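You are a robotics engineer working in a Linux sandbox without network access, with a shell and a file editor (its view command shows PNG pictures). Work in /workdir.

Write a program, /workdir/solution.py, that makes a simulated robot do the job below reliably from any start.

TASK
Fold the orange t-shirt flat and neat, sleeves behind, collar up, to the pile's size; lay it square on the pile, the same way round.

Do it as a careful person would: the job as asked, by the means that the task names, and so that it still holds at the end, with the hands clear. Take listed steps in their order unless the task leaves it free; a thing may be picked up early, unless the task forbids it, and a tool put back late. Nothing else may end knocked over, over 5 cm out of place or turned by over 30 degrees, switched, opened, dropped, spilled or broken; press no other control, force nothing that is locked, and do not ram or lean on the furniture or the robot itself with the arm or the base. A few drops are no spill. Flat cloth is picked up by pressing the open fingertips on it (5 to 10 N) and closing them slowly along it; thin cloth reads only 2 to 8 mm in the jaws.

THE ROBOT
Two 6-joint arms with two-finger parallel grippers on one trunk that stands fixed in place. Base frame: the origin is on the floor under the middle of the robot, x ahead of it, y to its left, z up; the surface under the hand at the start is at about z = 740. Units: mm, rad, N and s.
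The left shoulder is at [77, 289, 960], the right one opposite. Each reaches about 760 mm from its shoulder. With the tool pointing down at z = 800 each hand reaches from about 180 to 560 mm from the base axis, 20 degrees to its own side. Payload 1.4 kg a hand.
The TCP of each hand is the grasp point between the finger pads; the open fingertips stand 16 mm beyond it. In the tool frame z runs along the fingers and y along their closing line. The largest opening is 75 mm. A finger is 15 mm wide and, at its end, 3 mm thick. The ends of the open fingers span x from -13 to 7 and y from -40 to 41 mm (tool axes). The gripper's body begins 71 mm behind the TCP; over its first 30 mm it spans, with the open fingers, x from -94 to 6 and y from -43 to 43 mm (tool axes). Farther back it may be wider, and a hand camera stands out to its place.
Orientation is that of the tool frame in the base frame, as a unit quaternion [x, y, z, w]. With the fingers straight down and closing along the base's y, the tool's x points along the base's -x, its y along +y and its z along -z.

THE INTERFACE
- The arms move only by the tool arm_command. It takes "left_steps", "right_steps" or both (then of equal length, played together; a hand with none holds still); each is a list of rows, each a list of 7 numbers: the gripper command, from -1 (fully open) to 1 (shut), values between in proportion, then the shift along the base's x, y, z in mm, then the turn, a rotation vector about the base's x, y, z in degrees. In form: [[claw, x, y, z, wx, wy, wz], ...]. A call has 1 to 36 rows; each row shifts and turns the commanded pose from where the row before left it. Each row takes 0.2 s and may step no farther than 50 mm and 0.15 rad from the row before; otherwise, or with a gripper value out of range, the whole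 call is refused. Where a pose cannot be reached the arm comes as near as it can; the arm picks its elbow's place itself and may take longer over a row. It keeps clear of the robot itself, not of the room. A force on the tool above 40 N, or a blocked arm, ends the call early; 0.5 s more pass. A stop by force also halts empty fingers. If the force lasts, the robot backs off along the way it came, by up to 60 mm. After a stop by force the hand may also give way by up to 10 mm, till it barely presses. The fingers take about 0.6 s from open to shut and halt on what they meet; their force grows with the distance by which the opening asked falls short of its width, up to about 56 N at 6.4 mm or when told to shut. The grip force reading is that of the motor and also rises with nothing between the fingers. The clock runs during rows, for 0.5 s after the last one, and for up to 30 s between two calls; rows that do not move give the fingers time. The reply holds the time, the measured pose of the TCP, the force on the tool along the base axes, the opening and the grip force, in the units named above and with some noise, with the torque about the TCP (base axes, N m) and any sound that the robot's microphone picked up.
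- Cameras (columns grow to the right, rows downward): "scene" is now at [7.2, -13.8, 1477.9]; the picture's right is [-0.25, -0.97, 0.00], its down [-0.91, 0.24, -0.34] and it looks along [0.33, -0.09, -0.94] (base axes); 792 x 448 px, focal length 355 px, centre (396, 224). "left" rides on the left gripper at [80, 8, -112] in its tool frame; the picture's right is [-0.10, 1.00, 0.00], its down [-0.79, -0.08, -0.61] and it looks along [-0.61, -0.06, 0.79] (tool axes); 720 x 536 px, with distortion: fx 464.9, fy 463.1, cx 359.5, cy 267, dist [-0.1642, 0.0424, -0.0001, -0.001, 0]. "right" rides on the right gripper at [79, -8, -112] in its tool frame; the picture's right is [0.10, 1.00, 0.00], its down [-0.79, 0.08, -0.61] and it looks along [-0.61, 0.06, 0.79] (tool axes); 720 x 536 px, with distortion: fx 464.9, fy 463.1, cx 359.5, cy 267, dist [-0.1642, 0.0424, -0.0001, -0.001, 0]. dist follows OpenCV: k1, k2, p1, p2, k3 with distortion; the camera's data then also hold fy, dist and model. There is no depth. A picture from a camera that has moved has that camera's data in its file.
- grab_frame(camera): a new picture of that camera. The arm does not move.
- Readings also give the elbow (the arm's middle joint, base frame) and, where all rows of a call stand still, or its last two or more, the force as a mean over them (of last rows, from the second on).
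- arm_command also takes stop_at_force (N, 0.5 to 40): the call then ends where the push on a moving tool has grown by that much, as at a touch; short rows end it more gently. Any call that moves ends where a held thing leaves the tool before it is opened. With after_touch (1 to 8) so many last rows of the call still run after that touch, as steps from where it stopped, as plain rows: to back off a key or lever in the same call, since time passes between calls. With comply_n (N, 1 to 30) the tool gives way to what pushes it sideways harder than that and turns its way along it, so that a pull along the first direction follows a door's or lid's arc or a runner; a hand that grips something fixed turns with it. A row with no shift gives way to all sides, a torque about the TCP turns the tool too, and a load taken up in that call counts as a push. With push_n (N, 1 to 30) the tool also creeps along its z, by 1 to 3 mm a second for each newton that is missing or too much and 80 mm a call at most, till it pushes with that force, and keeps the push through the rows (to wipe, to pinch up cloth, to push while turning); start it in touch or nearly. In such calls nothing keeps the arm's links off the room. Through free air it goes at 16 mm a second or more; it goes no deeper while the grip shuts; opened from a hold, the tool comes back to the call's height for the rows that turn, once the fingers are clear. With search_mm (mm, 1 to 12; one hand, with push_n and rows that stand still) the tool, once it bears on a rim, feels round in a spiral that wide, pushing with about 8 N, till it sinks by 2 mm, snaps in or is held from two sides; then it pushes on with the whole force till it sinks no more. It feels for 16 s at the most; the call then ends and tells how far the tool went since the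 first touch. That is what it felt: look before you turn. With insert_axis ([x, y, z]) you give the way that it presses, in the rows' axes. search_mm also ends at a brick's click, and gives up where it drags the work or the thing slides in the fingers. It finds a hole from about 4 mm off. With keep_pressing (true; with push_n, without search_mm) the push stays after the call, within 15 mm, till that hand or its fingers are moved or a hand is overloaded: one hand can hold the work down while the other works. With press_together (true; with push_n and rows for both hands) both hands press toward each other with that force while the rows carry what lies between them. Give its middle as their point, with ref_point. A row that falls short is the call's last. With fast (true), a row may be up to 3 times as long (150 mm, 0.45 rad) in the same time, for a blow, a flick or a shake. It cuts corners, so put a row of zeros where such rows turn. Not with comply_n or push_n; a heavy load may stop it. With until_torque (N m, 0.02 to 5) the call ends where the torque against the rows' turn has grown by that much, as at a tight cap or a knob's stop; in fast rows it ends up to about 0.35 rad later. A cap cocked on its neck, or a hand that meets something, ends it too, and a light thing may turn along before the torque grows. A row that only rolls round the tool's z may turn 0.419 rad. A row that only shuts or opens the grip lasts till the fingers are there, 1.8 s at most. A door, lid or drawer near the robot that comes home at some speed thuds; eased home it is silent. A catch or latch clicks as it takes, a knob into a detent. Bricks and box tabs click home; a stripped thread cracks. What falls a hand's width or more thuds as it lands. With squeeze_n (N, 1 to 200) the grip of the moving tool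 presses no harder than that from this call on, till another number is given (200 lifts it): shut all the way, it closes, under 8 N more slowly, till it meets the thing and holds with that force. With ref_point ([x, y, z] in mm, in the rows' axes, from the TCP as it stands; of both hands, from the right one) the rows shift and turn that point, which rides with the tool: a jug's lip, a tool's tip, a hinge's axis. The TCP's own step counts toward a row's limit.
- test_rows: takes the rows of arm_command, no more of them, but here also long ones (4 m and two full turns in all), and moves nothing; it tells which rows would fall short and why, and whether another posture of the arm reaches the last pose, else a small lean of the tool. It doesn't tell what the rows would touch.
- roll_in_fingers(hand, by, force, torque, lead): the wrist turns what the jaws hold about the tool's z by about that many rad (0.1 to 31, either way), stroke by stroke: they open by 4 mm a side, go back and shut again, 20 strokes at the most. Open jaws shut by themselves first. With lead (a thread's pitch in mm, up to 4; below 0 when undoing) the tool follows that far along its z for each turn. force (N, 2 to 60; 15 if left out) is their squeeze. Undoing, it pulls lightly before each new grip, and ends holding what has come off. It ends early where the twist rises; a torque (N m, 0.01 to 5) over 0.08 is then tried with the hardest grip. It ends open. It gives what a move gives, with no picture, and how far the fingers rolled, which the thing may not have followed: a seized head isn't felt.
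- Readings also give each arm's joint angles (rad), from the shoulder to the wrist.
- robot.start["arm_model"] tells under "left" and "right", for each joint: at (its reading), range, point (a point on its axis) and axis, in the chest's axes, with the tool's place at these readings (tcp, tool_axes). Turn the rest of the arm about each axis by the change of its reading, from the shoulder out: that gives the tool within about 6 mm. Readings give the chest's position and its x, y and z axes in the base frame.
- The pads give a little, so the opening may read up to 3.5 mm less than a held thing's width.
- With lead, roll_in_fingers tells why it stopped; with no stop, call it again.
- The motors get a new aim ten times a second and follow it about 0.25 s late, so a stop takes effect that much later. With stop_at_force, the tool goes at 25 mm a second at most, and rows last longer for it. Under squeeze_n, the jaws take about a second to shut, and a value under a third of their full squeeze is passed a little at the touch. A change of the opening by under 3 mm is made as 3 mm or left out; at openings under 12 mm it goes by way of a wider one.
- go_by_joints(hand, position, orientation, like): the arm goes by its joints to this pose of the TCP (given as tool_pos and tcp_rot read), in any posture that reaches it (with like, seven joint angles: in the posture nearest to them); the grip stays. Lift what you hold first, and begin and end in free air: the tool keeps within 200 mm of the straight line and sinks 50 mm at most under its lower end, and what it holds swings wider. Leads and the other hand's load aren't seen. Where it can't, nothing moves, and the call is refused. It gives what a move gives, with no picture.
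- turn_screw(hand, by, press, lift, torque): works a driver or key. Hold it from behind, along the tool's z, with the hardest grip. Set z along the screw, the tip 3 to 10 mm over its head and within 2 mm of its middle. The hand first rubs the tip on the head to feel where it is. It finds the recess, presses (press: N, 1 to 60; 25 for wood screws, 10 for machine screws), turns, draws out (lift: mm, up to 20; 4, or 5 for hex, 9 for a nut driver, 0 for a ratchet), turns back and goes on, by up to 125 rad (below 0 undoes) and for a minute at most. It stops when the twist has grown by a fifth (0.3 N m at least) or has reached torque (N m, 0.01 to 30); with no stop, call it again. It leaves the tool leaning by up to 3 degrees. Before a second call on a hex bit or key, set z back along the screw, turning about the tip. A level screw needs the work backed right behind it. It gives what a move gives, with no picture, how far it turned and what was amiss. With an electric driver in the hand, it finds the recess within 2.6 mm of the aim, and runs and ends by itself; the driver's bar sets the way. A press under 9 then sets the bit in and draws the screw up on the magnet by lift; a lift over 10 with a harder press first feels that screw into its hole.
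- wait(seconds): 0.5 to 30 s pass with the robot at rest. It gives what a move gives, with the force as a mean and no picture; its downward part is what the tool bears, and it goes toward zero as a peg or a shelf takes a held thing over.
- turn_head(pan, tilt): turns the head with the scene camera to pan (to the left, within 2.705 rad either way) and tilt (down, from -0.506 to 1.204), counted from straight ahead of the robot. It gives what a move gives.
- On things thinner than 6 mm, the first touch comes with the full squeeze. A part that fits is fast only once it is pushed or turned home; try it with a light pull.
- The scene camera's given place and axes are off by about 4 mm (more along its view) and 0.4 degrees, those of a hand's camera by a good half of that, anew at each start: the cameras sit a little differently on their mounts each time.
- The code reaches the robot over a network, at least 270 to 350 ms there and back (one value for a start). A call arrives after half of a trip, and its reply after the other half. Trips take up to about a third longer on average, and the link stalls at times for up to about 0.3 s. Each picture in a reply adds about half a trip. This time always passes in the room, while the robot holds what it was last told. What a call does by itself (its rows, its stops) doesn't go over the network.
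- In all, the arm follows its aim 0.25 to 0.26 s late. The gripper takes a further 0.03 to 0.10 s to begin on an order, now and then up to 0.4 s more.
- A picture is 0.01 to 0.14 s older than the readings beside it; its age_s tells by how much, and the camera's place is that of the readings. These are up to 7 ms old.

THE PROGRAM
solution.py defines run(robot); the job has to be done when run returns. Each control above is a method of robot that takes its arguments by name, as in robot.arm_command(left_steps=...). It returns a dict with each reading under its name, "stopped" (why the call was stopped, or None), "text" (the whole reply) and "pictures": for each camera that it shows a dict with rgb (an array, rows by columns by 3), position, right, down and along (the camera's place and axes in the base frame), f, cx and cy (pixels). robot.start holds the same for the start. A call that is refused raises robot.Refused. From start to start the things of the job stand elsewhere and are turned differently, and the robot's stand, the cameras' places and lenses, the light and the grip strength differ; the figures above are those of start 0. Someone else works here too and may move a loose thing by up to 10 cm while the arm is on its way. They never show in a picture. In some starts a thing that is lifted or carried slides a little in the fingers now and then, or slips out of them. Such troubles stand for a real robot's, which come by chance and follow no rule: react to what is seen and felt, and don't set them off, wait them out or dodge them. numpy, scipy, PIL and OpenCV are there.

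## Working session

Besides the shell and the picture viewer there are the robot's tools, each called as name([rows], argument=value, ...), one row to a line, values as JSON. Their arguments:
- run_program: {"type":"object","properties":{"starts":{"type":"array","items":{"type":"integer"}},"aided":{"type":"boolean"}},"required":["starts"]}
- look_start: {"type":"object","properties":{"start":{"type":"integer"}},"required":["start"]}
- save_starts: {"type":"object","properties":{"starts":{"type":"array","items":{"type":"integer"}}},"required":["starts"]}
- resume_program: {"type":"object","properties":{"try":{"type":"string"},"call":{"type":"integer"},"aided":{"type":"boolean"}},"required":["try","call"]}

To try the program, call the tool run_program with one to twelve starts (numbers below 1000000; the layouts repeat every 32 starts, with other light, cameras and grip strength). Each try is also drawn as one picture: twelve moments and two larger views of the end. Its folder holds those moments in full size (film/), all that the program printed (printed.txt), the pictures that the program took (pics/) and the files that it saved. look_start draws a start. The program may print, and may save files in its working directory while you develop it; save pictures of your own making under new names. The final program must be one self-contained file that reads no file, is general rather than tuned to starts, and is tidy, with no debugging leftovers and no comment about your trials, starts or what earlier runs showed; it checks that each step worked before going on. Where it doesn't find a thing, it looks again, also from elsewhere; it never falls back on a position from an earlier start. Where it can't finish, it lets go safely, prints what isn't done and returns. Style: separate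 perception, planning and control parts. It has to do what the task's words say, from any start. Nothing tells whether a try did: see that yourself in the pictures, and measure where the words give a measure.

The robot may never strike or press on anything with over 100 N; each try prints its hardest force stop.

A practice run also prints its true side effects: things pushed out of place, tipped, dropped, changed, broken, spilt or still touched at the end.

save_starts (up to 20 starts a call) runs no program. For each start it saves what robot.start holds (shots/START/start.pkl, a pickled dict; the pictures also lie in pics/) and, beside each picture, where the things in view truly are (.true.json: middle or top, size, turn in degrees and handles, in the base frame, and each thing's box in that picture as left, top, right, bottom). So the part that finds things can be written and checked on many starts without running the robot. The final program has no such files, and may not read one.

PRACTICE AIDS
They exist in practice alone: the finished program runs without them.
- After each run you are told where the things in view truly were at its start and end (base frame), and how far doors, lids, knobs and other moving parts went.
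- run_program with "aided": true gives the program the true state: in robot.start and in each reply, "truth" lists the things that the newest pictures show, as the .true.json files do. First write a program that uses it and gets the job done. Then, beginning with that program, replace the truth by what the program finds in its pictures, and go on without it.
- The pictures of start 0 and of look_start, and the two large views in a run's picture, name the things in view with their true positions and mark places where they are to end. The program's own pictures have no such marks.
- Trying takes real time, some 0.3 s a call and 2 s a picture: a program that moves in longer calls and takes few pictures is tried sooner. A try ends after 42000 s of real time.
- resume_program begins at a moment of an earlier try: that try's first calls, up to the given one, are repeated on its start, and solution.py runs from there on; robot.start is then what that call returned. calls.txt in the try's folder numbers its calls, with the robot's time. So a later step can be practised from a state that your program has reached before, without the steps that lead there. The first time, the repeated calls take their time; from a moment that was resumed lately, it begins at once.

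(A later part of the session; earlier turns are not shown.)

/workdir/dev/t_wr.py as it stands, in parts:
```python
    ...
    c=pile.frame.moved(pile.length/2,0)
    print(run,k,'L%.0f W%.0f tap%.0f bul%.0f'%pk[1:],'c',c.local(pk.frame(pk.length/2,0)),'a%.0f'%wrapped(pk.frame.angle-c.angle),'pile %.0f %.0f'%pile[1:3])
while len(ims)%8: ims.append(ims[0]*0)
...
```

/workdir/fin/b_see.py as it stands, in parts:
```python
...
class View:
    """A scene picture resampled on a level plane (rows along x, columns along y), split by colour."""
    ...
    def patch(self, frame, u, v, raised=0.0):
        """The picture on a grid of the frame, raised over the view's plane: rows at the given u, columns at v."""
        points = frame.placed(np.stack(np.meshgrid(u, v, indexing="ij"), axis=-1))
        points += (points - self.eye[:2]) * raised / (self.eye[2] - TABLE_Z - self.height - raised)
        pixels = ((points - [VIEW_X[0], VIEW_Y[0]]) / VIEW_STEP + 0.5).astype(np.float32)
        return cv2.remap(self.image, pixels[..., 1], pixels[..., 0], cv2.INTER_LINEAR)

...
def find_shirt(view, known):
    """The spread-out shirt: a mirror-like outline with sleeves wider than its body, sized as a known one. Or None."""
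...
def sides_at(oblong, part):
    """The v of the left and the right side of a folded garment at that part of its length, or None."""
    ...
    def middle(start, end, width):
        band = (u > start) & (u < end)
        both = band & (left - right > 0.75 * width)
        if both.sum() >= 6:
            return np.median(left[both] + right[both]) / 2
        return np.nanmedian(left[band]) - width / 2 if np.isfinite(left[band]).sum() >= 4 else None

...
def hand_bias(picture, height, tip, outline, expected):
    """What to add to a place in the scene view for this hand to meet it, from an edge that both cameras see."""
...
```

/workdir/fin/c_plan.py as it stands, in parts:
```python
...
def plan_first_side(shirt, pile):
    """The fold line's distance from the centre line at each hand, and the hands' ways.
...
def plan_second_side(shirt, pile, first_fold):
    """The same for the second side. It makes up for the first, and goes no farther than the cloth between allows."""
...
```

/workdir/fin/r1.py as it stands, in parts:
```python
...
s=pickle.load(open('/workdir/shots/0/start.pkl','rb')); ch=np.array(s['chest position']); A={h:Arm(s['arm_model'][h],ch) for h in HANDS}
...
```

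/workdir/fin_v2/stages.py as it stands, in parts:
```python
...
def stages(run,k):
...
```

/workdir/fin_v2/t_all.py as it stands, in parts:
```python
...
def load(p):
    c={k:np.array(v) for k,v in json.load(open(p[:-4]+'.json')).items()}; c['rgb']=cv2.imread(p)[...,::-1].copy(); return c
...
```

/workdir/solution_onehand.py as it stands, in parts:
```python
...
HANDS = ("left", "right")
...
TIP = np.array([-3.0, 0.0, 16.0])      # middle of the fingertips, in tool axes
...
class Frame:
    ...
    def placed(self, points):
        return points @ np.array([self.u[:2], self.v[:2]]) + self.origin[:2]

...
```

```bash
cd /workdir/fin; cat e_job.py
```

```text
# ---------------------------------------------------------------- the job

TRIES = 3
TOLERANCE = 25.0        # of the folded shirt's size and edges


class Job:
    """The steps of the job. Each begins with a look and ends with one that checks it."""

    def __init__(self, robot):
        self.eyes = Eyes(robot)
        self.hands = Hands(robot)
        self.arms = self.hands.arms
        self.bias = {hand: np.zeros(2) for hand in HANDS}
        self.shirt = self.pile = self.pile_view = None

    def do(self):
        """Folds the shirt and lays it on the pile; returns what is measured of it there."""
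        self.hands.park()
        self.persist(self.fold_first_side, "the shirt is not folded")
        self.persist(self.fold_second_side, "only one side of the shirt is folded")
        self.persist(self.lay_on_pile, "the shirt is not folded in half and laid on the pile")
        self.persist(self.smooth, "the shirt on the pile is not stroked smooth")
        return self.persist(self.measure, "the shirt is not known to lie neatly on the pile")

    def persist(self, step, undone):
        setbacks = []
        for _ in range(TRIES):
            try:
                return step()
            except Setback as setback:
                setbacks.append(str(setback))
                self.hands.withdraw()
        raise Unfinished(f"{undone} ({'; '.join(dict.fromkeys(setbacks))})")

    def see_pile(self):
        self.pile, self.pile_view = self.eyes.find("the pile", find_pile, PILE_HEIGHT - 8)
        if abs(self.pile.frame.angle) > 70:
            raise Setback("the pile is turned too far for the hand to lay the shirt the same way round")

    def see_shirt(self):
        self.shirt, view = self.eyes.find("the spread-out shirt", lambda view: find_shirt(view, self.shirt), 2)
        return view

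    def see_half_folded(self):
        return self.eyes.find("the shirt with one side folded", lambda view: find_half_folded(view, self.shirt), 4)

    def see_strip(self):
        return self.eyes.find("the shirt with both sides folded", lambda view: find_strip(view, self.shirt), 8)

    def see_package(self):
        return self.eyes.find("the folded shirt", lambda view: find_oblong(view.outline(view.orange),
                                                                           self.pile.frame.angle), PILE_HEIGHT + 14)

    def expect_still(self, view):
        if self.eyes.has_moved(view, "orange"):
            raise Setback("the shirt was moved")

    def for_hand(self, hand, frame):
        """A frame from the scene view, where this hand finds it."""
        return Frame(frame.origin[:2] + self.bias[hand], frame.angle)

    def sight(self, spots, view, outline, across=None):
        """Hovers over the spots and renews the hands' biases from the cloth's edge (a straight one: across it)."""
        self.hands.hover(spots, height=25.0)
        self.expect_still(view)
        for hand, spot in spots.items():
            for again in (False, True):
                if again:
                    self.hands.hover({hand: spot}, way=45.0, height=45.0)
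                bias = hand_bias(self.eyes.picture(hand), max(view.height, 3), self.hands.pose(hand)[0], outline,
                                 self.bias[hand])
                if bias is not None:
                    change = bias - self.bias[hand]
                    self.bias[hand] += change if across is None else across * (change @ across)
                    break

    def place_shirt(self):
        """Slides the shirt to where both hands reach its sides; returns the view of it there."""
        view = self.see_shirt()
        goal = work_place(view.near_edge(), self.pile)
        for _ in range(TRIES):
            if lies_at(self.shirt, goal):
                return view
            keys = plan_turn(self.arms, self.shirt, goal)
            if self.hands.hover({hand: own[0]._replace(tip=at_height(own[0].tip, 0)) for hand, own in keys.items()}):
                self.expect_still(view)
                self.hands.go(keys)
            self.hands.rise(HANDS, (2, 20, 95))
            self.hands.park()
            view = self.see_shirt()
        if not lies_at(self.shirt, goal):
            raise Setback("the shirt could not be slid round")
        return view

    def fold_side(self, view, frame, outline, side, lines, ways):
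        """Folds the side at +v (side 1) or at -v (side -1) under."""
        def spots(points):
            return {hand: side_spot(self.arms[hand], hand, self.for_hand(hand, frame), u, side * v)
                    for hand, (u, v) in points.items()}

        length, inward = self.shirt.length, -side * frame.v
        self.sight(spots({"left": (length - 35, 72), "right": (32, self.shirt.width / 2 - 25)}), view, outline)
        grips = spots({hand: (SIDE_GRIPS[hand] * length, lines[hand]) for hand in HANDS})
        self.hands.pinch(grips, 20 * inward, force=9.0, wanted=2.45, least=2.45)
        keys = plan_side_fold({hand: self.hands.pose(hand)[0] for hand in HANDS},
                              {hand: grips[hand].tool for hand in HANDS}, inward, ways)
        if not self.hands.go(keys, holding=True):
            self.hands.go({hand: own[-1:] for hand, own in keys.items()})
        self.hands.release(HANDS, -18 * inward)
        self.hands.park()

    def fold_first_side(self):
        self.see_pile()
        view, shirt = self.place_shirt(), self.shirt
        self.fold_side(view, shirt.frame, shirt.frame.placed(shirt.outline), 1, *plan_first_side(shirt, self.pile))
        self.see_half_folded()

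    def fold_second_side(self):
        half, view = self.see_half_folded()
        self.fold_side(view, half.frame, half.outline, -1, *plan_second_side(self.shirt, self.pile, half.fold))
        self.see_strip()

    def pick_up(self, strip, view):
        """Lifts the strip by its middle, so that it hangs doubled; returns the tool's axes and the hanging length."""
        u, v = half_line(strip)
        frame = self.for_hand("right", strip.frame)
        tool = self.arms["right"].level_tool(frame(u, 0, 2), frame.angle - 90)
        self.sight({"right": Key(frame(u, strip.width / 2 - 35, 8), tool, HALF_OPENING)}, view, strip.outline,
                   across=frame.v[:2])
        spot = Key(self.for_hand("right", strip.frame)(u, v, 2), tool, HALF_OPENING)
        self.hands.pinch({"right": spot}, np.zeros(3), force=10.0, wanted=7.1, least=5.6)
        grip, hanging = self.hands.pose("right")[0], strip.length - u - 33
        self.hands.carry("right", [Key(at_height(grip, 40), tool, None, 25.0),
                                   Key(at_height(grip, hanging + 95) + 15 * frame.u, tool, None, 35.0)])
        return tool, hanging

    def bring_over_pile(self, tool, hanging):
        """Carries the hanging shirt over the pile's far end; returns the frame in the pile's middle and the plan."""
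        for _ in range(TRIES):
            centre = self.pile.frame.moved(self.pile.length / 2, 0)
            laying = Laying(self.arms["right"], self.for_hand("right", centre), tool, hanging)
            self.hands.carry("right", [laying.above(0.0)])
            if not self.eyes.has_moved(self.pile_view, "blue"):
                return centre, laying
            self.hands.carry("right", [laying.aside()])
            self.see_pile()
        raise Setback("the pile does not stay in its place")

    def lay_on_pile(self):
        """Draws the shirt over the pile, and anew with a correction while it is seen to lie askew."""
        self.see_pile()
        strip, view = self.see_strip()
        centre, laying = self.bring_over_pile(*self.pick_up(strip, view))
        far = near = 0.0
        for attempt in range(TRIES):
            if attempt:
                self.hands.carry("right", laying.lift(near) + [laying.above(far)])
            self.hands.carry("right", laying.draw(far, near))
            draped, _ = self.eyes.search(lambda seen: find_draped(seen, centre, laying.grip, strip), PILE_HEIGHT + 14)
            reach, collar, fold = draped or Draped(self.pile.length / 2 + 20, 0.0, 0.0)
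            near -= float(np.clip(fold, -20, 20))
            if abs(collar) < 9 and abs(fold) < 15:
                break
            far -= float(np.clip(collar, -35, 35))
        self.hands.go({"right": [laying.set_down(reach - self.pile.length / 2 - 2, near)]})
        self.hands.release(["right"], -30 * centre.u, opening=36.0)
        self.hands.park(["right"])

    def smooth(self):
        """Strokes the folded shirt flat along its middle, and then wherever a pleat is still seen."""
        for attempt in range(TRIES):
            package, view = self.see_package()
            pleat = find_pleat(view, package) if attempt else None
            if attempt and pleat is None:
                return
            frame = self.for_hand("right", package.frame)
            for spot in plan_smoothing(self.arms["right"], frame, package.length, pleat):
                self.hands.spread("right", spot, force=6.0)
            self.hands.park(["right"])

    def measure(self):
        pile, (package, view) = self.pile, self.see_package()
        misses = edge_misses(package, pile)
        longer, wider = misses[:2] + misses[2:]
        found = (f"against the pile its length differs by {longer:.0f} mm, its width by {wider:.0f} mm, its edges by "
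                 f"up to {np.abs(misses).max():.0f} mm and its direction by "
                 f"{wrapped(package.frame.angle - pile.frame.angle):.0f} degrees")
        if max(abs(longer), abs(wider), *np.abs(misses)) > TOLERANCE:
            raise Unfinished("the shirt does not lie neatly on the pile: " + found)
        if find_pleat(view, package) is not None:
            raise Unfinished("the shirt lies on the pile, but a pleat is left in it: " + found)
        return found


def run(robot):
    job = Job(robot)
    try:
        print("The shirt is folded and lies on the pile:", job.do())
    except Unfinished as unfinished:
        print("Not done:", unfinished)
    except robot.Refused as refusal:
        print("Not done: the folding was broken off, as the robot refused a call:", refusal)
        with contextlib.suppress(robot.Refused):
            job.hands.withdraw()
```

```bash
cd /workdir/fin; cat r6.py; echo ------; cat xdev.py; echo ------; cat stages.py; echo -----; cat seq.py; echo ----; cat tries.py; ls /workdir; ls /workdir/tries 2>/dev/null | tail -30
```

```text
from r1 import *
from stages import stages
ims=[]
for run,k in [('025',k) for k in range(88,100)]+[('024',k) for k in (78,81,87)]:
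    o=stages(run,k); st=o['S']; d=f'/workdir/runs/{run}_start{k}'
    P=[p for p in sorted(glob.glob(d+'/pics/*_right.png'))][1:]; out=[]
    for p in P:
        c=load(p); axes=np.array([c['right'],c['down'],c['along']]).T@np.linalg.inv(np.array([[0.10,1,0],[-.79,.08,-.61],[-.61,.06,.79]]).T); tip=c['position']+axes@(TIP-[79,-8,-112])
        if p==P[-1]:
            b=hand_bias(c,8,tip,st.outline,np.zeros(2)); pts=close_outline(c,8); q=st.frame.local(pts)
            print(run,k,'tip',tip,st.frame.local(tip),'lean %.0f'%math.degrees(math.acos(-axes[2,2]/np.linalg.norm(axes[:,2]))),'bias v',None if b is None else np.round(b@st.frame.v[:2]),'edge u',q[:,0].min().round(),q[:,0].max().round(),'v',np.percentile(q[:,1],[5,50,95]),len(P))
            im=cv2.resize(c['rgb'][...,::-1],None,fx=.36,fy=.36); cv2.putText(im,str(k),(4,20),0,.7,(255,255,255),2); ims.append(im)
cv2.imwrite('/tmp/a.png',np.vstack([np.hstack(ims[i:i+5]) for i in range(0,15,5)]))
------


import time,sys
np.set_printoptions(precision=0, suppress=True, linewidth=200)
LOG=open('log.txt','w')
def log(*a): print(*a,file=LOG,flush=True)
class Spy:
    def __init__(s,r): s.r=r; s.n=0; s.job=None
    def __getattr__(s,k): return getattr(s.r,k)
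    def who(s):
        f=sys._getframe(2); names=[]
        while f and len(names)<2:
            if f.f_code.co_name not in('go','move','carry','picture','search','find','persist'): names.append(f.f_code.co_name)
            f=f.f_back
        return '<'.join(names)
    def arm_command(s,**k):
        L=s.r.arm_command(**k); o=f"t={L['time']:.1f} {s.who()}({len(next(iter(k.values())))}) {L['stopped'] or ''}"
        for h in HANDS:
            if h+'_steps' in k:
                R=Rotation.from_quat(L[h+'_tcp_rot']).as_matrix(); o+=f" | {h[0]} {np.array(L[h+'_tool_pos'])+R@TIP} F{np.array(L[h+'_ft_force'])} w{L[h+'_width']}"
        log(o,*[l for l in L['text'].split('\n') if 'reach' in l]); return L
    def grab_frame(s,camera):
        o=s.r.grab_frame(camera=camera)
        if camera=='scene':
            s.n+=1; log('snap',s.n,s.who(),[{k:t[k] for k in t if k in('corners','own_corners','neck','top_z','centre','lies_open')} for t in o.get('truth') or [] if 'orange' in t['name']])
        return o
def mark(j,name): log('MARK',name,j.eyes.robot.n+1)
PILES={0: (303, -463), 1: (368, -380), 2: (395, -276), 3: (407, -243), 4: (435, -399), 5: (482, -393), 6: (299, -353), 7: (515, -362), 8: (443, -500), 9: (343, -400), 10: (342, -426), 11: (503, -341), 12: (363, -308), 13: (293, -383), 14: (390, -400), 15: (437, -388), 16: (321, -301), 17: (331, -351), 18: (405, -476), 19: (302, -484), 20: (411, -372), 21: (414, -378), 22: (321, -323), 23: (519, -370), 24: (413, -346), 25: (324, -404), 26: (390, -316), 27: (394, -336), 28: (447, -328), 29: (373, -344), 30: (341, -361), 31: (403, -401)}
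def layout(j):
    c=j.pile.frame(j.pile.length/2,0)[:2]; return min(PILES,key=lambda k:np.linalg.norm(c-PILES[k]))
------
# stages.py RUN starts: turned / one side / strip / draped / end, rectified
from t_all import *
def stages(run,k):
    P=sorted(glob.glob(f'/workdir/runs/{run}_start{k}/pics/*_scene.png')); C=[load(p) for p in P]
    s0=find_shirt(View(C[2],2),None); o={'pile':find_pile(View(C[1],34))}; s=None
    for i,c in enumerate(C[3:],3):
        if 'half' not in o:
            t=find_shirt(View(c,2),s0)
            if t and abs(t.frame.angle-90)<15 and ('turned' not in o or np.linalg.norm(t.frame.origin-s.frame.origin)>15): o['turned']=i; s=t; continue
            if s and (h:=find_half_folded(View(c,4),s)) and not t: o['half']=i; o['H']=h
        elif 'strip' not in o:
            if (st:=find_strip(View(c,8),s)): o['strip']=i; o['S']=st
    o['shirt']=s; o['C']=C
    return o
if __name__=='__main__':
    run=sys.argv[1]; rows=[]
    for k in sys.argv[2:]:
        o=stages(run,k); C=o['C']; s=o['shirt']; z=1.45; u=np.arange(470,-20,-z); ims=[]
        ims.append(View(C[o['turned']],2).patch(s.frame,u,np.arange(200,-200,-z)))
        ims.append(View(C[o['half']],4).patch(o['H'].frame,u,np.arange(125,-125,-z)))
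        ims.append(View(C[o['strip']],8).patch(o['S'].frame,u,np.arange(115,-115,-z)))
        p=o['pile']; e=[View(C[i],56).patch(p.frame,np.linspace(270,-40,len(u)//2),np.linspace(125,-125,136)) for i in(-2,-1)]
        ims.append(np.vstack(e+[np.zeros((len(u)%2,136,3))]))
        im=np.hstack(ims).astype('u1')[...,::-1].copy(); cv2.putText(im,k,(4,20),0,.7,(0,0,0),2); rows.append(im)
        print(k,'A',np.polyval(o['H'].fold,[400,26]),'mid',o['S'].middle,'chest',o['S'].chest,'print %.0f'%o['S'].centre)
    if len(rows)%2: rows.append(rows[0]*0)
    cv2.imwrite('/tmp/a.png',np.vstack([np.hstack(rows[i:i+2]) for i in range(0,len(rows),2)]))
-----
# seq.py RUN starts: the strip and every later scene picture over the pile
from stages import *
from sh4 import pile_truth,prect
run=sys.argv[1]; rows=[]
for k in sys.argv[2:]:
    o=stages(run,k); C=o['C']; P=sorted(glob.glob(f'/workdir/runs/{run}_start{k}/pics/*_scene.png')); c,a=pile_truth(int(k))
    ims=[View(C[o['strip']],8).patch(o['S'].frame,np.linspace(470,-20,216),np.linspace(115,-115,102)).astype('u1')[...,::-1]]
    for i in range(o['strip']+5,len(P)):
        im=prect(P[i],c,a,795,.72,150); cv2.putText(im,f'{k}:{i}',(2,12),0,.45,(0,0,0),1); ims.append(im[:216,8:180])
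    im=np.hstack(ims); rows.append(im); print(k,'mid',o['S'].middle,'chest',o['S'].chest,'print %.0f'%o['S'].centre,'half_line',np.round(half_line(o['S'])))
W=max(r.shape[1] for r in rows)
cv2.imwrite('/tmp/a.png',np.vstack([np.pad(r,((0,0),(0,W-r.shape[1]),(0,0))) for r in rows]))
----
from stages import *
for d in sorted(sum((glob.glob(f'/workdir/runs/{r}_start*') for r in sys.argv[1:]),[])):
    run,k=d[14:17],d.split('start')[1]
    L=[l.split() for l in open(d+'/calls.txt')]; seq=''.join('a' if 'arm' in l[-1] else 'g' if 'grab' in l[-1] else 'h' for l in L)
    import re
    o=stages(run,k); st=o['S']
    print(run,k,'W %.0f pinch %.0f'%(np.ptp(st.middle),half_line(st)[1]),re.sub('a+',lambda m:f' {len(m.group())} ',seq))
__pycache__
dev
fin
fin_v1
fin_v2
pics
runs
shots
solution.py
solution_onehand.py
start0
```

```bash
cd /workdir/fin; python r6.py; cat r1.py t_all.py; python tries.py 025 024
```

```text
025 88 tip [377.  55. 784.] [211.  37.] lean 5 bias v -4.0 edge u 83.0 342.0 v [45. 77. 84.] 3
025 89 tip [362.  30. 781.] [209.  33.] lean 2 bias v -8.0 edge u 80.0 339.0 v [68. 75. 81.] 3
025 90 tip [352. 109. 786.] [223.  37.] lean 11 bias v -4.0 edge u 97.0 342.0 v [74. 78. 87.] 3
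025 91 tip [369.  57. 785.] [211.  31.] lean 3 bias v -2.0 edge u 84.0 335.0 v [74. 82. 91.] 3
025 92 tip [364.  64. 782.] [212.  42.] lean 5 bias v -1.0 edge u 83.0 340.0 v [65. 77. 92.] 3
025 93 tip [355.  33. 785.] [222.  54.] lean 1 bias v 10.0 edge u 91.0 355.0 v [64. 91. 98.] 3
025 94 tip [365.  17. 786.] [221.  55.] lean 1 bias v 13.0 edge u 92.0 362.0 v [93. 94. 96.] 3
025 95 tip [377.  24. 783.] [215.  57.] lean 2 bias v 13.0 edge u 83.0 347.0 v [ 88.  94. 104.] 3
025 96 tip [363.  31. 786.] [218.  48.] lean 1 bias v 10.0 edge u 86.0 350.0 v [ 81.  91. 100.] 3
025 97 tip [359.  22. 781.] [211.  42.] lean 2 bias v 8.0 edge u 86.0 347.0 v [80. 82. 86.] 3
025 98 tip [360. 109. 786.] [217.  51.] lean 16 bias v 5.0 edge u 93.0 340.0 v [82. 87. 93.] 3
025 99 tip [357. 135. 783.] [228.  39.] lean 22 bias v 1.0 edge u 115.0 339.0 v [77. 80. 83.] 3
024 78 tip [362.  35. 784.] [224.  43.] lean 1 bias v 3.0 edge u 91.0 355.0 v [76. 83. 93.] 3
024 81 tip [346.  43. 781.] [225.  54.] lean 1 bias v 14.0 edge u 98.0 358.0 v [ 92.  97. 100.] 3
024 87 tip [367.  29. 783.] [206.  31.] lean 1 bias v -10.0 edge u 76.0 339.0 v [67. 70. 79.] 3
from t_all import *
import pickle
s=pickle.load(open('/workdir/shots/0/start.pkl','rb')); ch=np.array(s['chest position']); A={h:Arm(s['arm_model'][h],ch) for h in HANDS}
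def tool(f,lean): return turn(f.u,-lean)@pointing_down(f.angle-90)   # lean>0: wrist toward +v
if __name__=='__main__':
    print(A['right'].wrist,A['right'].upper,A['right'].fore,A['right'].link,A['right'].pitch_limit,tool(Frame((0,0),0),30)[:,2])
    print('right hand: max y of strip middle, by middle x (columns 370..490) ')
    for th in (94,75,60,45):
        for lean in (0,-10,-20):
            o=[]
            for x in (370,400,430,460,490):
                ys=[y for y in range(-200,300,5) if all(A['right'].reaches((f:=Frame((x,y),th))(0,-62,h),tool(f,lean)) for h in (-20,40))]
                o.append(max(ys,default=None))
            print(th,lean,o)
    print('left hand over the pile: least lean about u / total radial lean, tip at z=1010, 900, 805')
    for y in (-100,-150,-200,-250,-300):
        o=''
        for x in (250,350,450,500,550,600):
            o+=' | '
            for z in (270,160,65):
                f=Frame((x,y),0); t=A['left'].leaned(f(0,0,z),tool(f,40)); o+='%4s'%('-' if t is None else round(math.degrees(math.acos(-t[2,2]))))
        print(y,o)
import sys,glob,json,time,numpy as np,cv2
sys.path[:0]=['/workdir','/workdir/dev']
from solution import *
from sh3 import marks
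np.set_printoptions(precision=0,suppress=True,linewidth=200)
def load(p):
    c={k:np.array(v) for k,v in json.load(open(p[:-4]+'.json')).items()}; c['rgb']=cv2.imread(p)[...,::-1].copy(); return c
if __name__=='__main__':
  for d in sorted(sum((glob.glob(f'/workdir/runs/{r}_start*') for r in sys.argv[1:]),[])):
    M=marks(open(d+'/log.txt').read()); P=sorted(glob.glob(d+'/pics/*_scene.png')); L=lambda n:load(P[M[n][-1]])
    if 'end' not in M: print(d,'no end'); continue
    v=View(load(P[1]),34); pile=find_pile(v); cc=[round(collar_contrast(v,find_oblong(v.outline(v.blue),a)),3) for a in(0,180)]
    v=View(load(P[1]),2); s0=find_shirt(v,None); goal=work_place(v.near_edge(),pile)
    s=find_shirt(View(L('rotated'),2),s0); va=View(L('foldA'),4); h=find_half_folded(va,s); vs=View(L('strip'),8); st=find_strip(vs,s)
    neg=[find_shirt(va,s) is None,find_half_folded(View(L('rotated'),4),s) is None,find_strip(View(L('foldA'),8),s) is None,find_half_folded(View(L('strip'),4),s) is None, find_shirt(vs,s) is None]
    pv=View(L('strip'),34); p2=find_pile(pv); ch=View(L('over'),34).shift_since(pv,'blue')
    v=View(L('end'),62); pk=find_oblong(v.outline(v.orange),p2.frame.angle); m=edge_misses(pk,p2)
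    print(d[14:],'a%.0f'%pile.frame.angle,*cc,'at',int(lies_at(s0,goal)),int(lies_at(s,goal)),'%.0f'%np.linalg.norm(s.frame.origin-goal.origin),'half',h and np.polyval(h.fold,[400,26]),'strip',st and (np.r_[st.middle,st.chest,st.centre]),''.join(map(str,map(int,neg))),'ch',ch,'miss',m,m[:2]+m[2:])
024 76 W 155 pinch 2 h 1 gg 1 g 3 g 1 ggg 6 gg 1 ggg 6 ggg 1 gg 5 g 1 g 3 g 13 gg
024 77 W 164 pinch 2 h 1 gg 1 g 4 g 1 ggg 6 gg 1 ggg 6 ggg 1 gg 13 g 1 g 8 g 13 gg
024 78 W 158 pinch -0 h 1 gg 1 g 3 g 1 ggg 6 gg 1 ggg 6 ggg 1 gg 9 g 1 g 2 g 3 g 13 g 9 g 9 g
024 79 W 162 pinch 1 h 1 gg 1 g 3 g 1 ggg 6 gg 1 ggg 6 ggg 1 gg 13 g 1 g 2 g 2 g 3 g 13 gg
024 80 W 155 pinch 2 h 1 gg 1 g 4 g 1 ggg 6 gg 1 ggg 6 ggg 1 gg 5 g 1 g 3 g 13 gg
024 81 W 164 pinch 8 h 1 gg 1 g 3 g 1 ggg 6 gg 1 ggg 6 ggg 1 gg 9 g 1 g 2 g 2 g 9 g 13 g 9 g 9 g
024 82 W 158 pinch 2 h 1 gg 1 g 4 g 1 ggg 6 gg 1 ggg 6 ggg 1 gg 5 g 1 g 2 g 3 g 13 gg
024 83 W 160 pinch -1 h 1 gg 1 g 4 g 1 ggg 6 gg 1 ggg 6 ggg 1 gg 13 g 1 g 2 g 3 g 13 gg
024 84 W 166 pinch 1 h 1 gg 1 g 4 g 1 ggg 14 gg 1 ggg 6 ggg 1 gg 5 g 1 g 3 g 13 gg
024 85 W 157 pinch -1 h 1 gg 1 g 3 g 1 ggg 14 gg 1 ggg 6 ggg 1 gg 5 g 1 g 2 g 3 g 13 gg
024 86 W 161 pinch 4 h 1 gg 1 g 4 g 1 ggg 10 gg 1 ggg 6 ggg 1 gg 5 g 1 g 2 g 3 g 13 gg
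024 87 W 160 pinch 0 h 1 gg 1 g 3 g 1 ggg 14 gg 1 ggg 6 ggg 1 gg 25 g 1 g 2 g 2 g 3 g 13 gg
025 88 W 161 pinch -0 h 1 gg 1 g 4 g 1 ggg 10 gg 1 ggg 14 ggg 1 gg 9 g 1 g 2 g 2 g 3 g 13 g 9 gg
025 89 W 162 pinch 8 h 1 gg 1 g 4 g 1 ggg 14 gg 1 ggg 6 ggg 1 gg 9 g 1 g 2 g 2 g 3 g 13 gg
025 90 W 167 pinch 1 h 1 gg 1 g 4 g 1 ggg 6 gg 1 ggg 6 ggg 1 gg 5 g 1 g 3 g 13 gg
025 91 W 169 pinch -1 h 1 gg 1 g 4 g 1 ggg 6 gg 1 ggg 6 ggg 1 gg 25 g 1 g 2 g 3 g 13 gg
025 92 W 158 pinch -2 h 1 gg 1 g 4 g 1 ggg 6 gg 1 ggg 6 ggg 1 gg 5 g 1 g 3 g 13 gg
025 93 W 164 pinch -4 h 1 gg 1 g 4 g 1 ggg 6 gg 1 ggg 6 ggg 1 gg 9 g 1 g 3 g 13 gg
025 94 W 161 pinch -5 h 1 gg 1 g 4 g 1 ggg 10 gg 1 ggg 6 ggg 1 gg 13 g 1 g 2 g 2 g 3 g 13 g 9 g 9 g
025 95 W 165 pinch -3 h 1 gg 1 g 4 g 1 ggg 6 gg 1 ggg 6 ggg 1 gg 13 g 1 g 2 g 3 g 13 gg
025 96 W 159 pinch -5 h 1 gg 1 g 4 g 1 ggg 6 gg 1 ggg 6 ggg 1 gg 5 g 1 g 2 g 3 g 13 gg
025 97 W 149 pinch 1 h 1 gg 1 g 3 g 1 ggg 6 gg 1 ggg 6 ggg 1 gg 5 g 1 g 2 g 2 g 3 g 13 gg
025 98 W 164 pinch -3 h 1 gg 1 g 3 g 1 ggg 6 gg 1 ggg 6 ggg 1 gg 13 g 1 g 2 g 2 g 3 g 13 gg
025 99 W 157 pinch 1 h 1 gg 1 g 4 g 1 ggg 6 gg 1 ggg 6 ggg 1 gg 9 g 1 g 2 g 2 g 9 g 13 gg
```

View /tmp/a.png

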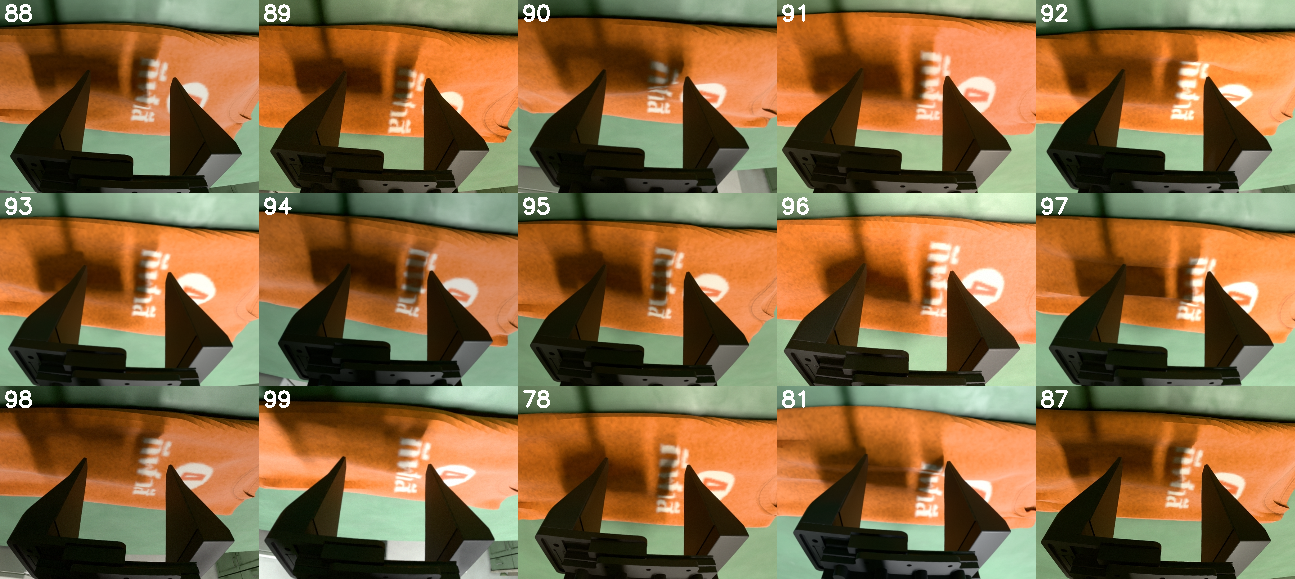

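```bash
cd /workdir/fin; cat > turned.py <<'EOF'
# turned.py RUN:start ... : start view and view after the slide, in the shirt's frame
from stages import *
ims=[]
for a in sys.argv[1:]:
    run,k=a.split(':'); o=stages(run,k); C=o['C']; s=o['shirt']; z=2.0
    s0=find_shirt(View(C[2],2),None)
    im=View(C[o['turned']],2).patch(s.frame,np.arange(470,-20,-z),np.arange(290,-290,-z)).astype('u1')[...,::-1].copy()
    im=np.clip((im.astype(float)-im.mean())*1.3+im.mean(),0,255).astype('u1')
    cv2.line(im,(145,0),(145,245),(255,0,0),1); cv2.putText(im,k,(4,20),0,.7,(0,0,0),2); ims.append(im)
    print(a,'start ang %.0f'%s0.frame.angle,s0.frame.origin[:2],'L,W %.0f %.0f'%(s0.length,s0.width),'->','%.0f'%s.frame.angle,s.frame.origin[:2],'%.0f %.0f'%(s.length,s.width),'print off %.0f'%(o['S'].middle.mean()-o['S'].centre),'A-W/2 %.0f'%(np.polyval(o['H'].fold,.48*s.length)-np.ptp(o['S'].middle)/2))
while len(ims)%5: ims.append(ims[0]*0)
cv2.imwrite('/tmp/a.png',np.vstack([np.hstack(ims[i:i+5]) for i in range(0,len(ims),5)]))
EOF
python turned.py 025:{88..99} 024:78 024:81 024:87
```

```text
025:88 start ang 3 [236.  85.] L,W 447 333 -> 87 [ 402. -172.] 447 329 print off -1 A-W/2 1
025:89 start ang -9 [199.  59.] L,W 445 332 -> 88 [ 389. -182.] 439 330 print off 13 A-W/2 4
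025:90 start ang 6 [224.  78.] L,W 446 332 -> 84 [ 376. -137.] 443 330 print off 3 A-W/2 -9
025:91 start ang 11 [281.  36.] L,W 447 331 -> 83 [ 380. -160.] 442 330 print off 0 A-W/2 -2
025:92 start ang 4 [260. 111.] L,W 447 332 -> 88 [ 399. -157.] 446 331 print off -1 A-W/2 -8
025:93 start ang 2 [209.  35.] L,W 452 335 -> 83 [ 384. -192.] 450 331 print off -8 A-W/2 -8
025:94 start ang -4 [270.  51.] L,W 452 334 -> 86 [ 400. -204.] 442 334 print off -8 A-W/2 -5
025:95 start ang -5 [260.  29.] L,W 453 334 -> 83 [ 405. -194.] 446 334 print off -6 A-W/2 -10
025:96 start ang 8 [239. -51.] L,W 449 333 -> 81 [ 381. -194.] 441 333 print off -9 A-W/2 -2
025:97 start ang -10 [257. 122.] L,W 446 330 -> 87 [ 397. -192.] 439 330 print off 1 A-W/2 1
025:98 start ang -2 [285. 149.] L,W 451 334 -> 88 [ 404. -113.] 443 334 print off -5 A-W/2 -8
025:99 start ang -2 [304.  84.] L,W 444 330 -> 82 [374. -82.] 420 341 print off 2 A-W/2 6
024:78 start ang -8 [247.  62.] L,W 451 333 -> 84 [ 387. -193.] 441 334 print off -0 A-W/2 1
024:81 start ang -9 [239.  99.] L,W 450 333 -> 87 [ 396. -193.] 445 333 print off 13 A-W/2 -1
024:87 start ang -1 [325. 102.] L,W 447 332 -> 90 [ 400. -173.] 432 331 print off 1 A-W/2 -1
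```

View /tmp/a.png

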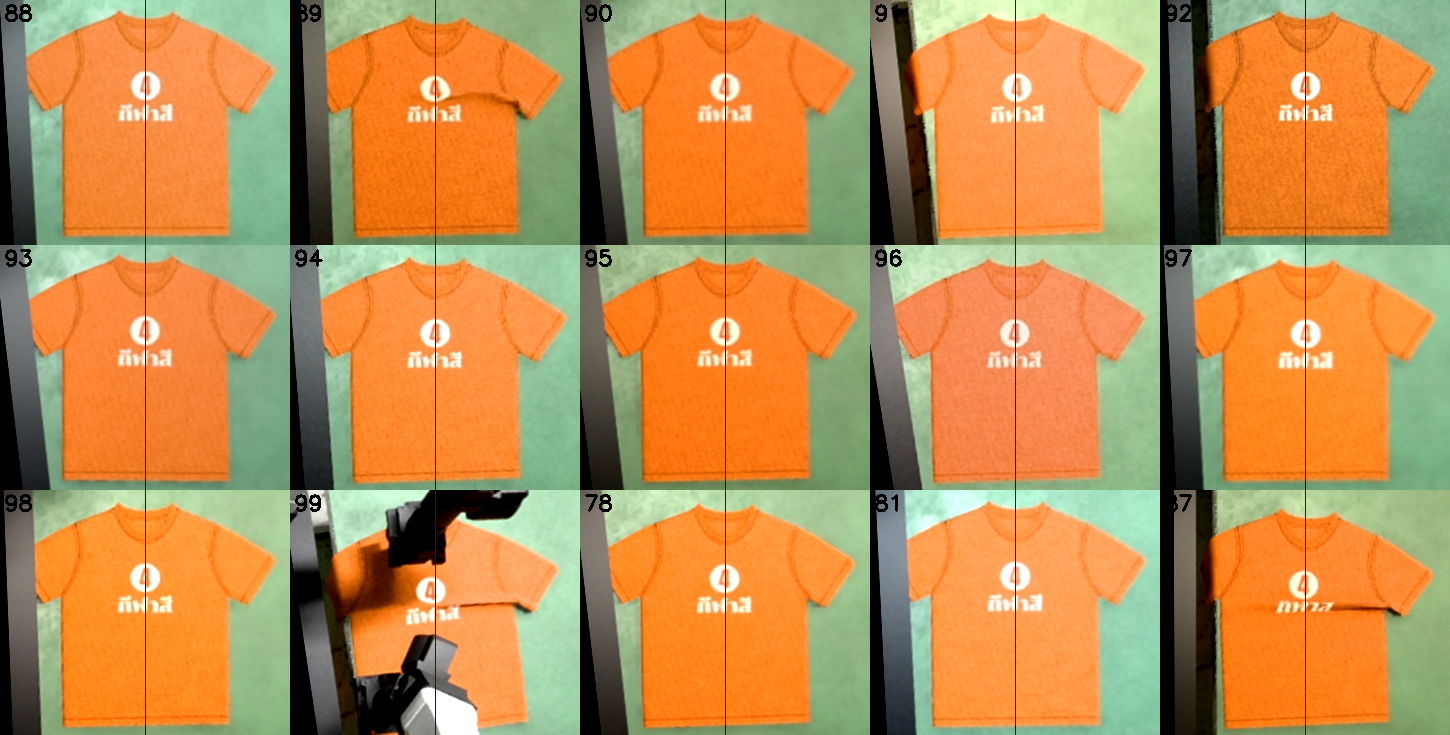

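```bash
cd /workdir/fin; cat r3.py; cat t_wr2.py | head -40; ls ../runs | sed 's/_start.*//' | uniq -c | tail -12; cat ../runs/025_start89/calls.txt | head -30
```

```text
from r1 import *
from stages import stages
import solution as S
rows=[]
for d in sorted(sum((glob.glob(f'/workdir/runs/{r}_start*') for r in sys.argv[1:]),[])):
    P=sorted(glob.glob(d+'/pics/*_scene.png')); run,k=d[14:17],d.split('start')[1]
    if len(P)<14: continue
    pass
    o=stages(run,k); C=o['C']; st=o['S']; pile=o['pile']; s=o['shirt']; h=o['H']; L=s.length
    p0=print_middle(View(C[o['turned']],2),Oblong(s.frame,L,170,None)); p1=print_middle(View(C[o['half']],4),Oblong(h.frame,L,150,None))
    l1,_=plan_first_side(s,pile); l2,_=plan_second_side(s,pile,h.fold)
    at=lambda l,p:np.interp(p,[.06,.905],[l['right'],l['left']])
    A1=np.polyval(h.fold,np.array([.905,.06])*L)
    own=st.frame.local(st.outline); hem=sides_at(st,.15)
    r=[p0,p1,st.centre,A1[0]-l1['left'],A1[1]-l1['right'],np.polyval(h.fold,.48*L),st.middle[0]-st.centre+p0,np.ptp(st.middle)-np.polyval(h.fold,.48*L)-at(l2,.48),np.ptp(st.chest)-np.polyval(h.fold,.84*L)-at(l2,.84),np.ptp(hem)-np.polyval(h.fold,.15*L)-at(l2,.15),np.ptp(hem),np.ptp(st.middle),np.ptp(st.chest),s.width,pile.width,pile.length]
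    rows.append(r); print(run,k,np.array(r))
np.set_printoptions(precision=1)
print('p0 p1 pstrip eA_sh eA_hem Amid Amid_strip eB_mid eB_chest eB_hem Whem Wmid Wchest shirtW pileW pileL'); print(np.mean(rows,0)); print(np.std(rows,0))
from ends import *
def emblem(view,o):
    u,v=np.arange(0.22*o.length,0.72*o.length,1.0),np.arange(-55.0,56.0,1.0)
    image=view.patch(o.frame,u,v); r,g,b=cv2.split(image); ratio=b/(r+1)
    white=ratio>np.percentile(ratio,[40,95]).mean()
    px=contour(white,400)
    if px is None: return 0,0,0,0
    return u[px[:,0]].mean(),v[px[:,1]].mean(),np.ptp(px[:,1])/np.ptp(px[:,0]),np.ptp(px[:,1])
def wrinkles(view,package):
    u=np.arange(0.2*package.length,0.74*package.length,2.0); v=np.arange(-58.0,59.0,2.0)
    image=view.patch(package.frame,u,v); r,g,b=cv2.split(image)
    plain=colours(image)[0]&(b/r<np.median(b/r)+0.1)
    plain=cv2.erode(opened(plain,7),square(3))
    shade=np.log(r+g+1); slope=cv2.Sobel(cv2.GaussianBlur(shade,(0,0),1.0),cv2.CV_32F,1,0)/8*plain
    score=cv2.GaussianBlur(np.abs(cv2.blur(slope,(1,7))),(0,0),3)*100
    i,j=np.unravel_index(score.argmax(),score.shape)
    return score.max(),u[i],v[j]
items=[]
for d in sorted(sum((glob.glob(f'/workdir/runs/{r}_start*') for r in ('020','021','022','023')),[])):
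    P=sorted(glob.glob(d+'/pics/*_scene.png'))
    if len(P)<9 or ('022' in d and len(P)<14): continue
    i=marks2(open(d+'/log.txt').read())['e0'] if '023_' in d else -1
    pile=find_pile(View(load(P[1]),34)); v=View(load(P[i]),62); pk=find_oblong(v.outline(v.orange),pile.frame.angle)
    s,u0,v0=wrinkles(v,pk); e=emblem(v,pk)
    im=v.patch(pk.frame,np.arange(235,-8,-1.4),np.arange(100,-100,-1.4)).astype('u1')[...,::-1].copy()
    cv2.circle(im,(int((100-v0)/1.4),int((235-u0)/1.4)),6,(255,0,0),1); cv2.putText(im,f"{d[15:17]}:{d.split('start')[1]} {s:.1f} {e[2]:.2f} {e[3]}",(1,10),0,.38,(0,0,0),1); items.append((max(s/2.4,(1-e[2])/.12),im))
ims=[im for _,im in sorted(items,key=lambda t:-t[0])]
while len(ims)%9: ims.append(ims[0]*0)
cv2.imwrite('/tmp/a.png',np.vstack([np.hstack(ims[i:i+9]) for i in range(0,len(ims),9)]))
     12 014
     12 015
     12 016
     12 017
     12 018
     12 019
     12 020
     12 021
     12 022
     12 023
     12 024
     12 025
1 1.3 s turn_head
2 4.3 s arm_command
3 4.7 s grab_frame
4 5.3 s grab_frame
5 8.8 s arm_command
6 9.2 s grab_frame
7 14.7 s arm_command
8 15.8 s arm_command
9 17.6 s arm_command
10 23.1 s arm_command
11 23.5 s grab_frame
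12 26.9 s arm_command
13 27.3 s grab_frame
14 27.9 s grab_frame
15 28.5 s grab_frame
16 30.2 s arm_command
17 31.8 s arm_command
18 34.5 s arm_command
19 37.8 s arm_command
20 39.1 s arm_command
21 40.8 s arm_command
22 43.5 s arm_command
23 46.8 s arm_command
24 48.1 s arm_command
25 49.8 s arm_command
26 52.5 s arm_command
27 57.2 s arm_command
28 59.7 s arm_command
29 62.7 s arm_command
30 63.2 s grab_frame
```

```bash
cd /workdir/fin; cat > r7.py <<'EOF'
from r1 import *
from stages import stages
import pickle
AX={'right':(np.array([[0.10,1,0],[-.79,.08,-.61],[-.61,.06,.79]]).T,[79,-8,-112]),'left':(np.array([[-0.10,1,0],[-.79,-.08,-.61],[-.61,-.06,.79]]).T,[80,8,-112])}
def tipof(c,h):
    axes=np.array([c['right'],c['down'],c['along']]).T@np.linalg.inv(AX[h][0]); return c['position']+axes@(TIP-AX[h][1]),axes
def crosswise(view,s):
    u,v=np.arange(0.15*s.length,0.8*s.length,2.0),np.arange(-0.36*s.width,-0.2*s.width,2.0)
    out=[]
    for side in (1,-1):
        im=view.patch(s.frame,u,side*v); sh=np.log(im.sum(axis=2)+1)
        g=np.gradient(cv2.GaussianBlur(sh,(0,0),1.0),axis=0)
        sc=cv2.GaussianBlur(np.abs(cv2.blur(g,(7,1))),(0,0),1.5).mean(axis=1); out+=[sc.max()*1000,u[sc.argmax()]/s.length*100]
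    return out
if __name__=='__main__':
  R={}
  for d in sorted(sum((glob.glob(f'/workdir/runs/{r}_start*') for r in sys.argv[1:]),[])):
    P=sorted(glob.glob(d+'/pics/*_scene.png')); run,k=d[14:17],d.split('start')[1]
    if len(P)<14: continue
    o=stages(run,k); C=o['C']; st=o['S']; pile=o['pile']; s=o['shirt']; h=o['H']; L=s.length
    num=lambda p:int(p.split('/')[-1][:3]); B={}
    for hand in HANDS:
        Q=sorted(glob.glob(d+f'/pics/*_{hand}.png'))[1:]
        for name,lo,hi,ol,fr,z in (('A',o['turned'],o['half'],s.frame.placed(s.outline),s.frame,3),('B',o['half'],o['strip'],h.outline,h.frame,4),('P',o['strip'],len(P)-1,st.outline,st.frame,8)):
            q=[p for p in Q if num(P[lo])<num(p)<num(P[hi])]
            if q:
                c=load(q[-1]); b=hand_bias(c,z,tipof(c,hand)[0],ol,np.zeros(2)); B[name+hand[0]]=np.nan if b is None else b@fr.v[:2]
    l1,_=plan_first_side(s,pile); l2,_=plan_second_side(s,pile,h.fold)
    at=lambda l,p:np.interp(p,[.06,.905],[l['right'],l['left']])
    A1=np.polyval(h.fold,np.array([.905,.06])*L); hem=sides_at(st,.15)
    r=[B.get(n,np.nan) for n in('Al','Ar','Bl','Br','Pr')]+[A1[0]-l1['left'],A1[1]-l1['right'],np.ptp(st.chest)-np.polyval(h.fold,.84*L)-at(l2,.84),np.ptp(hem)-np.polyval(h.fold,.15*L)-at(l2,.15),st.middle.mean()-st.centre,np.polyval(h.fold,.62*L)-np.ptp(sides_at(st,.62))/2]+crosswise(View(C[o['turned']],2),s)[:3]
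    R[run,k]=r; print(run,k,' '.join('%4.0f'%x for x in r))
  X=np.array(list(R.values())); pickle.dump(R,open('/tmp/r7.pkl','wb'))
  print('Al Ar Bl Br Pr eAsh eAhem eBch eBhem print A-W/2 wrR at wrL'); np.set_printoptions(precision=1); print(np.nanmean(X,0),np.nanstd(X,0))
  np.set_printoptions(precision=2); ok=~np.isnan(X).any(1); print(np.corrcoef(X[ok,:11].T))
EOF
python r7.py 022 023 024 025
```

```text
022 65    1   12   -0    5   11  -13    3   -4    3   -4   -3    4   34    5
022 67  nan  nan   -7   -5   -4   -0    1  -16   -1    1    8  142   57  289
022 69    4    3   -1   -7    2   -3   -4  -16   13    1    3    5   17    4
022 71    3   -1   -1   -7    3   -5   -6  -10   15   -1   -0    5   50    5
022 72   -2   -7   -7  -10   -0   -8    0   -8   19    1   -2   58   58    5
022 73   -3    2   -6   -1    4  -13    3    5    1   -5   -5    5   51    6
022 75   -4    9   -7    7    1  -21   -2    4    9  -10  -11    5   34    4
023 28    5    3    0   -6    2   -7   15   -9    6   10    4    5   42    5
023 30    2   12   -3    0    5   -1   -1   -9    7    6    3    4   42    4
023 41   -1    3   -4   -7    4  -11    5   -7    4   -3   -2    5   50    6
023 64    1    7   -3   -1    9  -10   -5    1   12   -9   -6    4   33    4
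023 65    1   11   -1    5   11  -14   -8    2    6   -7   -7    5   34    5
023 66   -6   -8  -11   -9  -11   -7    2   -1   10    2   -4    5   20    6
023 67  nan  nan   -7   -9   -2   -5   -4   -9    2   -1    1  150   59  269
023 68    4   -2    1   -5   -0   -1   -3  -10    9    4    3    8   63    5
023 70    4   13    3    0    7   -2   -8   -7    6   -1    0    3   49    4
023 71    3   -1   -1   -7    3   -5    7   -9   10    5    1    5   50    5
023 74    6    1    3    6    3  -10   10   -7    4    0    3   20   61    4
023 75  nan  nan   -7   -0    0    8    8   -7   24  -13    8   24   33  263
024 76    1    0   -3   -7   -0   -6    3   -9   10    2    1    2   42    3
024 77    1    0   -3   -7   -1   -2   -0  -12   32    2   -0   32   65    6
024 78    5    1    3   -3    3  -14   17   -4   13   -0   -1    4   20    5
024 79    4   15    0    4    4   -9    2   -5   18   -0   -4    4   53    5
024 80   -2    2   -5   -7   -2   -5   15  -14   14    2    7    5   29    5
024 81   12   11    7    8   14   -9   13  -15   27   13    1    4   19    5
024 82   14   16   11   12   12    0   -6  -13   19    3    3   66   21    5
024 83    8   12    5   -1   15  -11   11   -0   18   -2   -3    4   54    4
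024 84    6    7    2    6    3   -5    1   -1   20    0   -3    5   20    5
024 85   -2   -3   -6   -7   -1  -13   10   -4   20   -1   -3    4   20    5
024 86   -1   -7   -6   -5   -6   -6   12  -13   15    6    2   38   65    6
024 87   -7  -10  -11  -12  -10   -4    6    1   18    1   -1  114   53   17
025 88   -1   -4   -7   -5   -4   -8   14   10    1   -1   -1    4   32    5
025 89   -1   -5   -5  -10   -8    4    9    4   12   13    5   45   65    7
025 90   -7   -2  -10  -11   -4   -1   -6    1   27    3   -5    4   18    6
025 91    2    8   -2  -14   -2   -7   17    4   16    0   -2    3   33    3
025 92   -4   -2   -8   -4   -1  -10   -5    4    3   -1   -7    8   53    7
025 93   -0   10   -1    6   10  -11    3   14   12   -8   -9    4   19    5
025 94   11   18    9   11   13   -5   -1    7    8   -8   -4    6   20    5
025 95    8   12    5   11   13  -12   -1   20    6   -6  -11    5   32    6
025 96    7    8    8    3   10   -4    2    5    6   -9   -2    4   68    5
025 97    3   10    1    1    8  -12    7    4    1    1   -1    5   32    5
025 98    7    8    6    5    5  -11    1   10    5   -5   -9    4   28    4
025 99  nan  nan   -5   -6    1   -3    9    2    4    2    4  114   58  320
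Al Ar Bl Br Pr eAsh eAhem eBch eBhem print A-W/2 wrR at wrL
[ 2.1  4.1 -1.6 -1.9  2.9 -6.8  3.4 -2.8 11.2 -0.4 -1.1 22.  40.8 31.3] [ 4.9  7.3  5.3  6.7  6.4  5.3  7.1  8.3  7.7  5.5  4.7 37.9 16.  81.5]
[[ 1.    0.68  0.97  0.65  0.74  0.08  0.01 -0.1   0.02  0.03  0.14]
 [ 0.68  1.    0.72  0.76  0.85 -0.2  -0.22  0.17 -0.13 -0.36 -0.25]
 [ 0.97  0.72  1.    0.69  0.79  0.03 -0.03 -0.   -0.05 -0.12  0.04]
 [ 0.65  0.76  0.69  1.    0.77 -0.34 -0.26  0.28 -0.24 -0.41 -0.38]
 [ 0.74  0.85  0.79  0.77  1.   -0.3  -0.2   0.14 -0.15 -0.38 -0.27]
 [ 0.08 -0.2   0.03 -0.34 -0.3   1.   -0.18 -0.36  0.3   0.55  0.64]
 [ 0.01 -0.22 -0.03 -0.26 -0.2  -0.18  1.   -0.07  0.03  0.38  0.35]
 [-0.1   0.17 -0.    0.28  0.14 -0.36 -0.07  1.   -0.4  -0.58 -0.75]
 [ 0.02 -0.13 -0.05 -0.24 -0.15  0.3   0.03 -0.4   1.    0.36  0.16]
 [ 0.03 -0.36 -0.12 -0.41 -0.38  0.55  0.38 -0.58  0.36  1.    0.74]
 [ 0.14 -0.25  0.04 -0.38 -0.27  0.64  0.35 -0.75  0.16  0.74  1.  ]]
```

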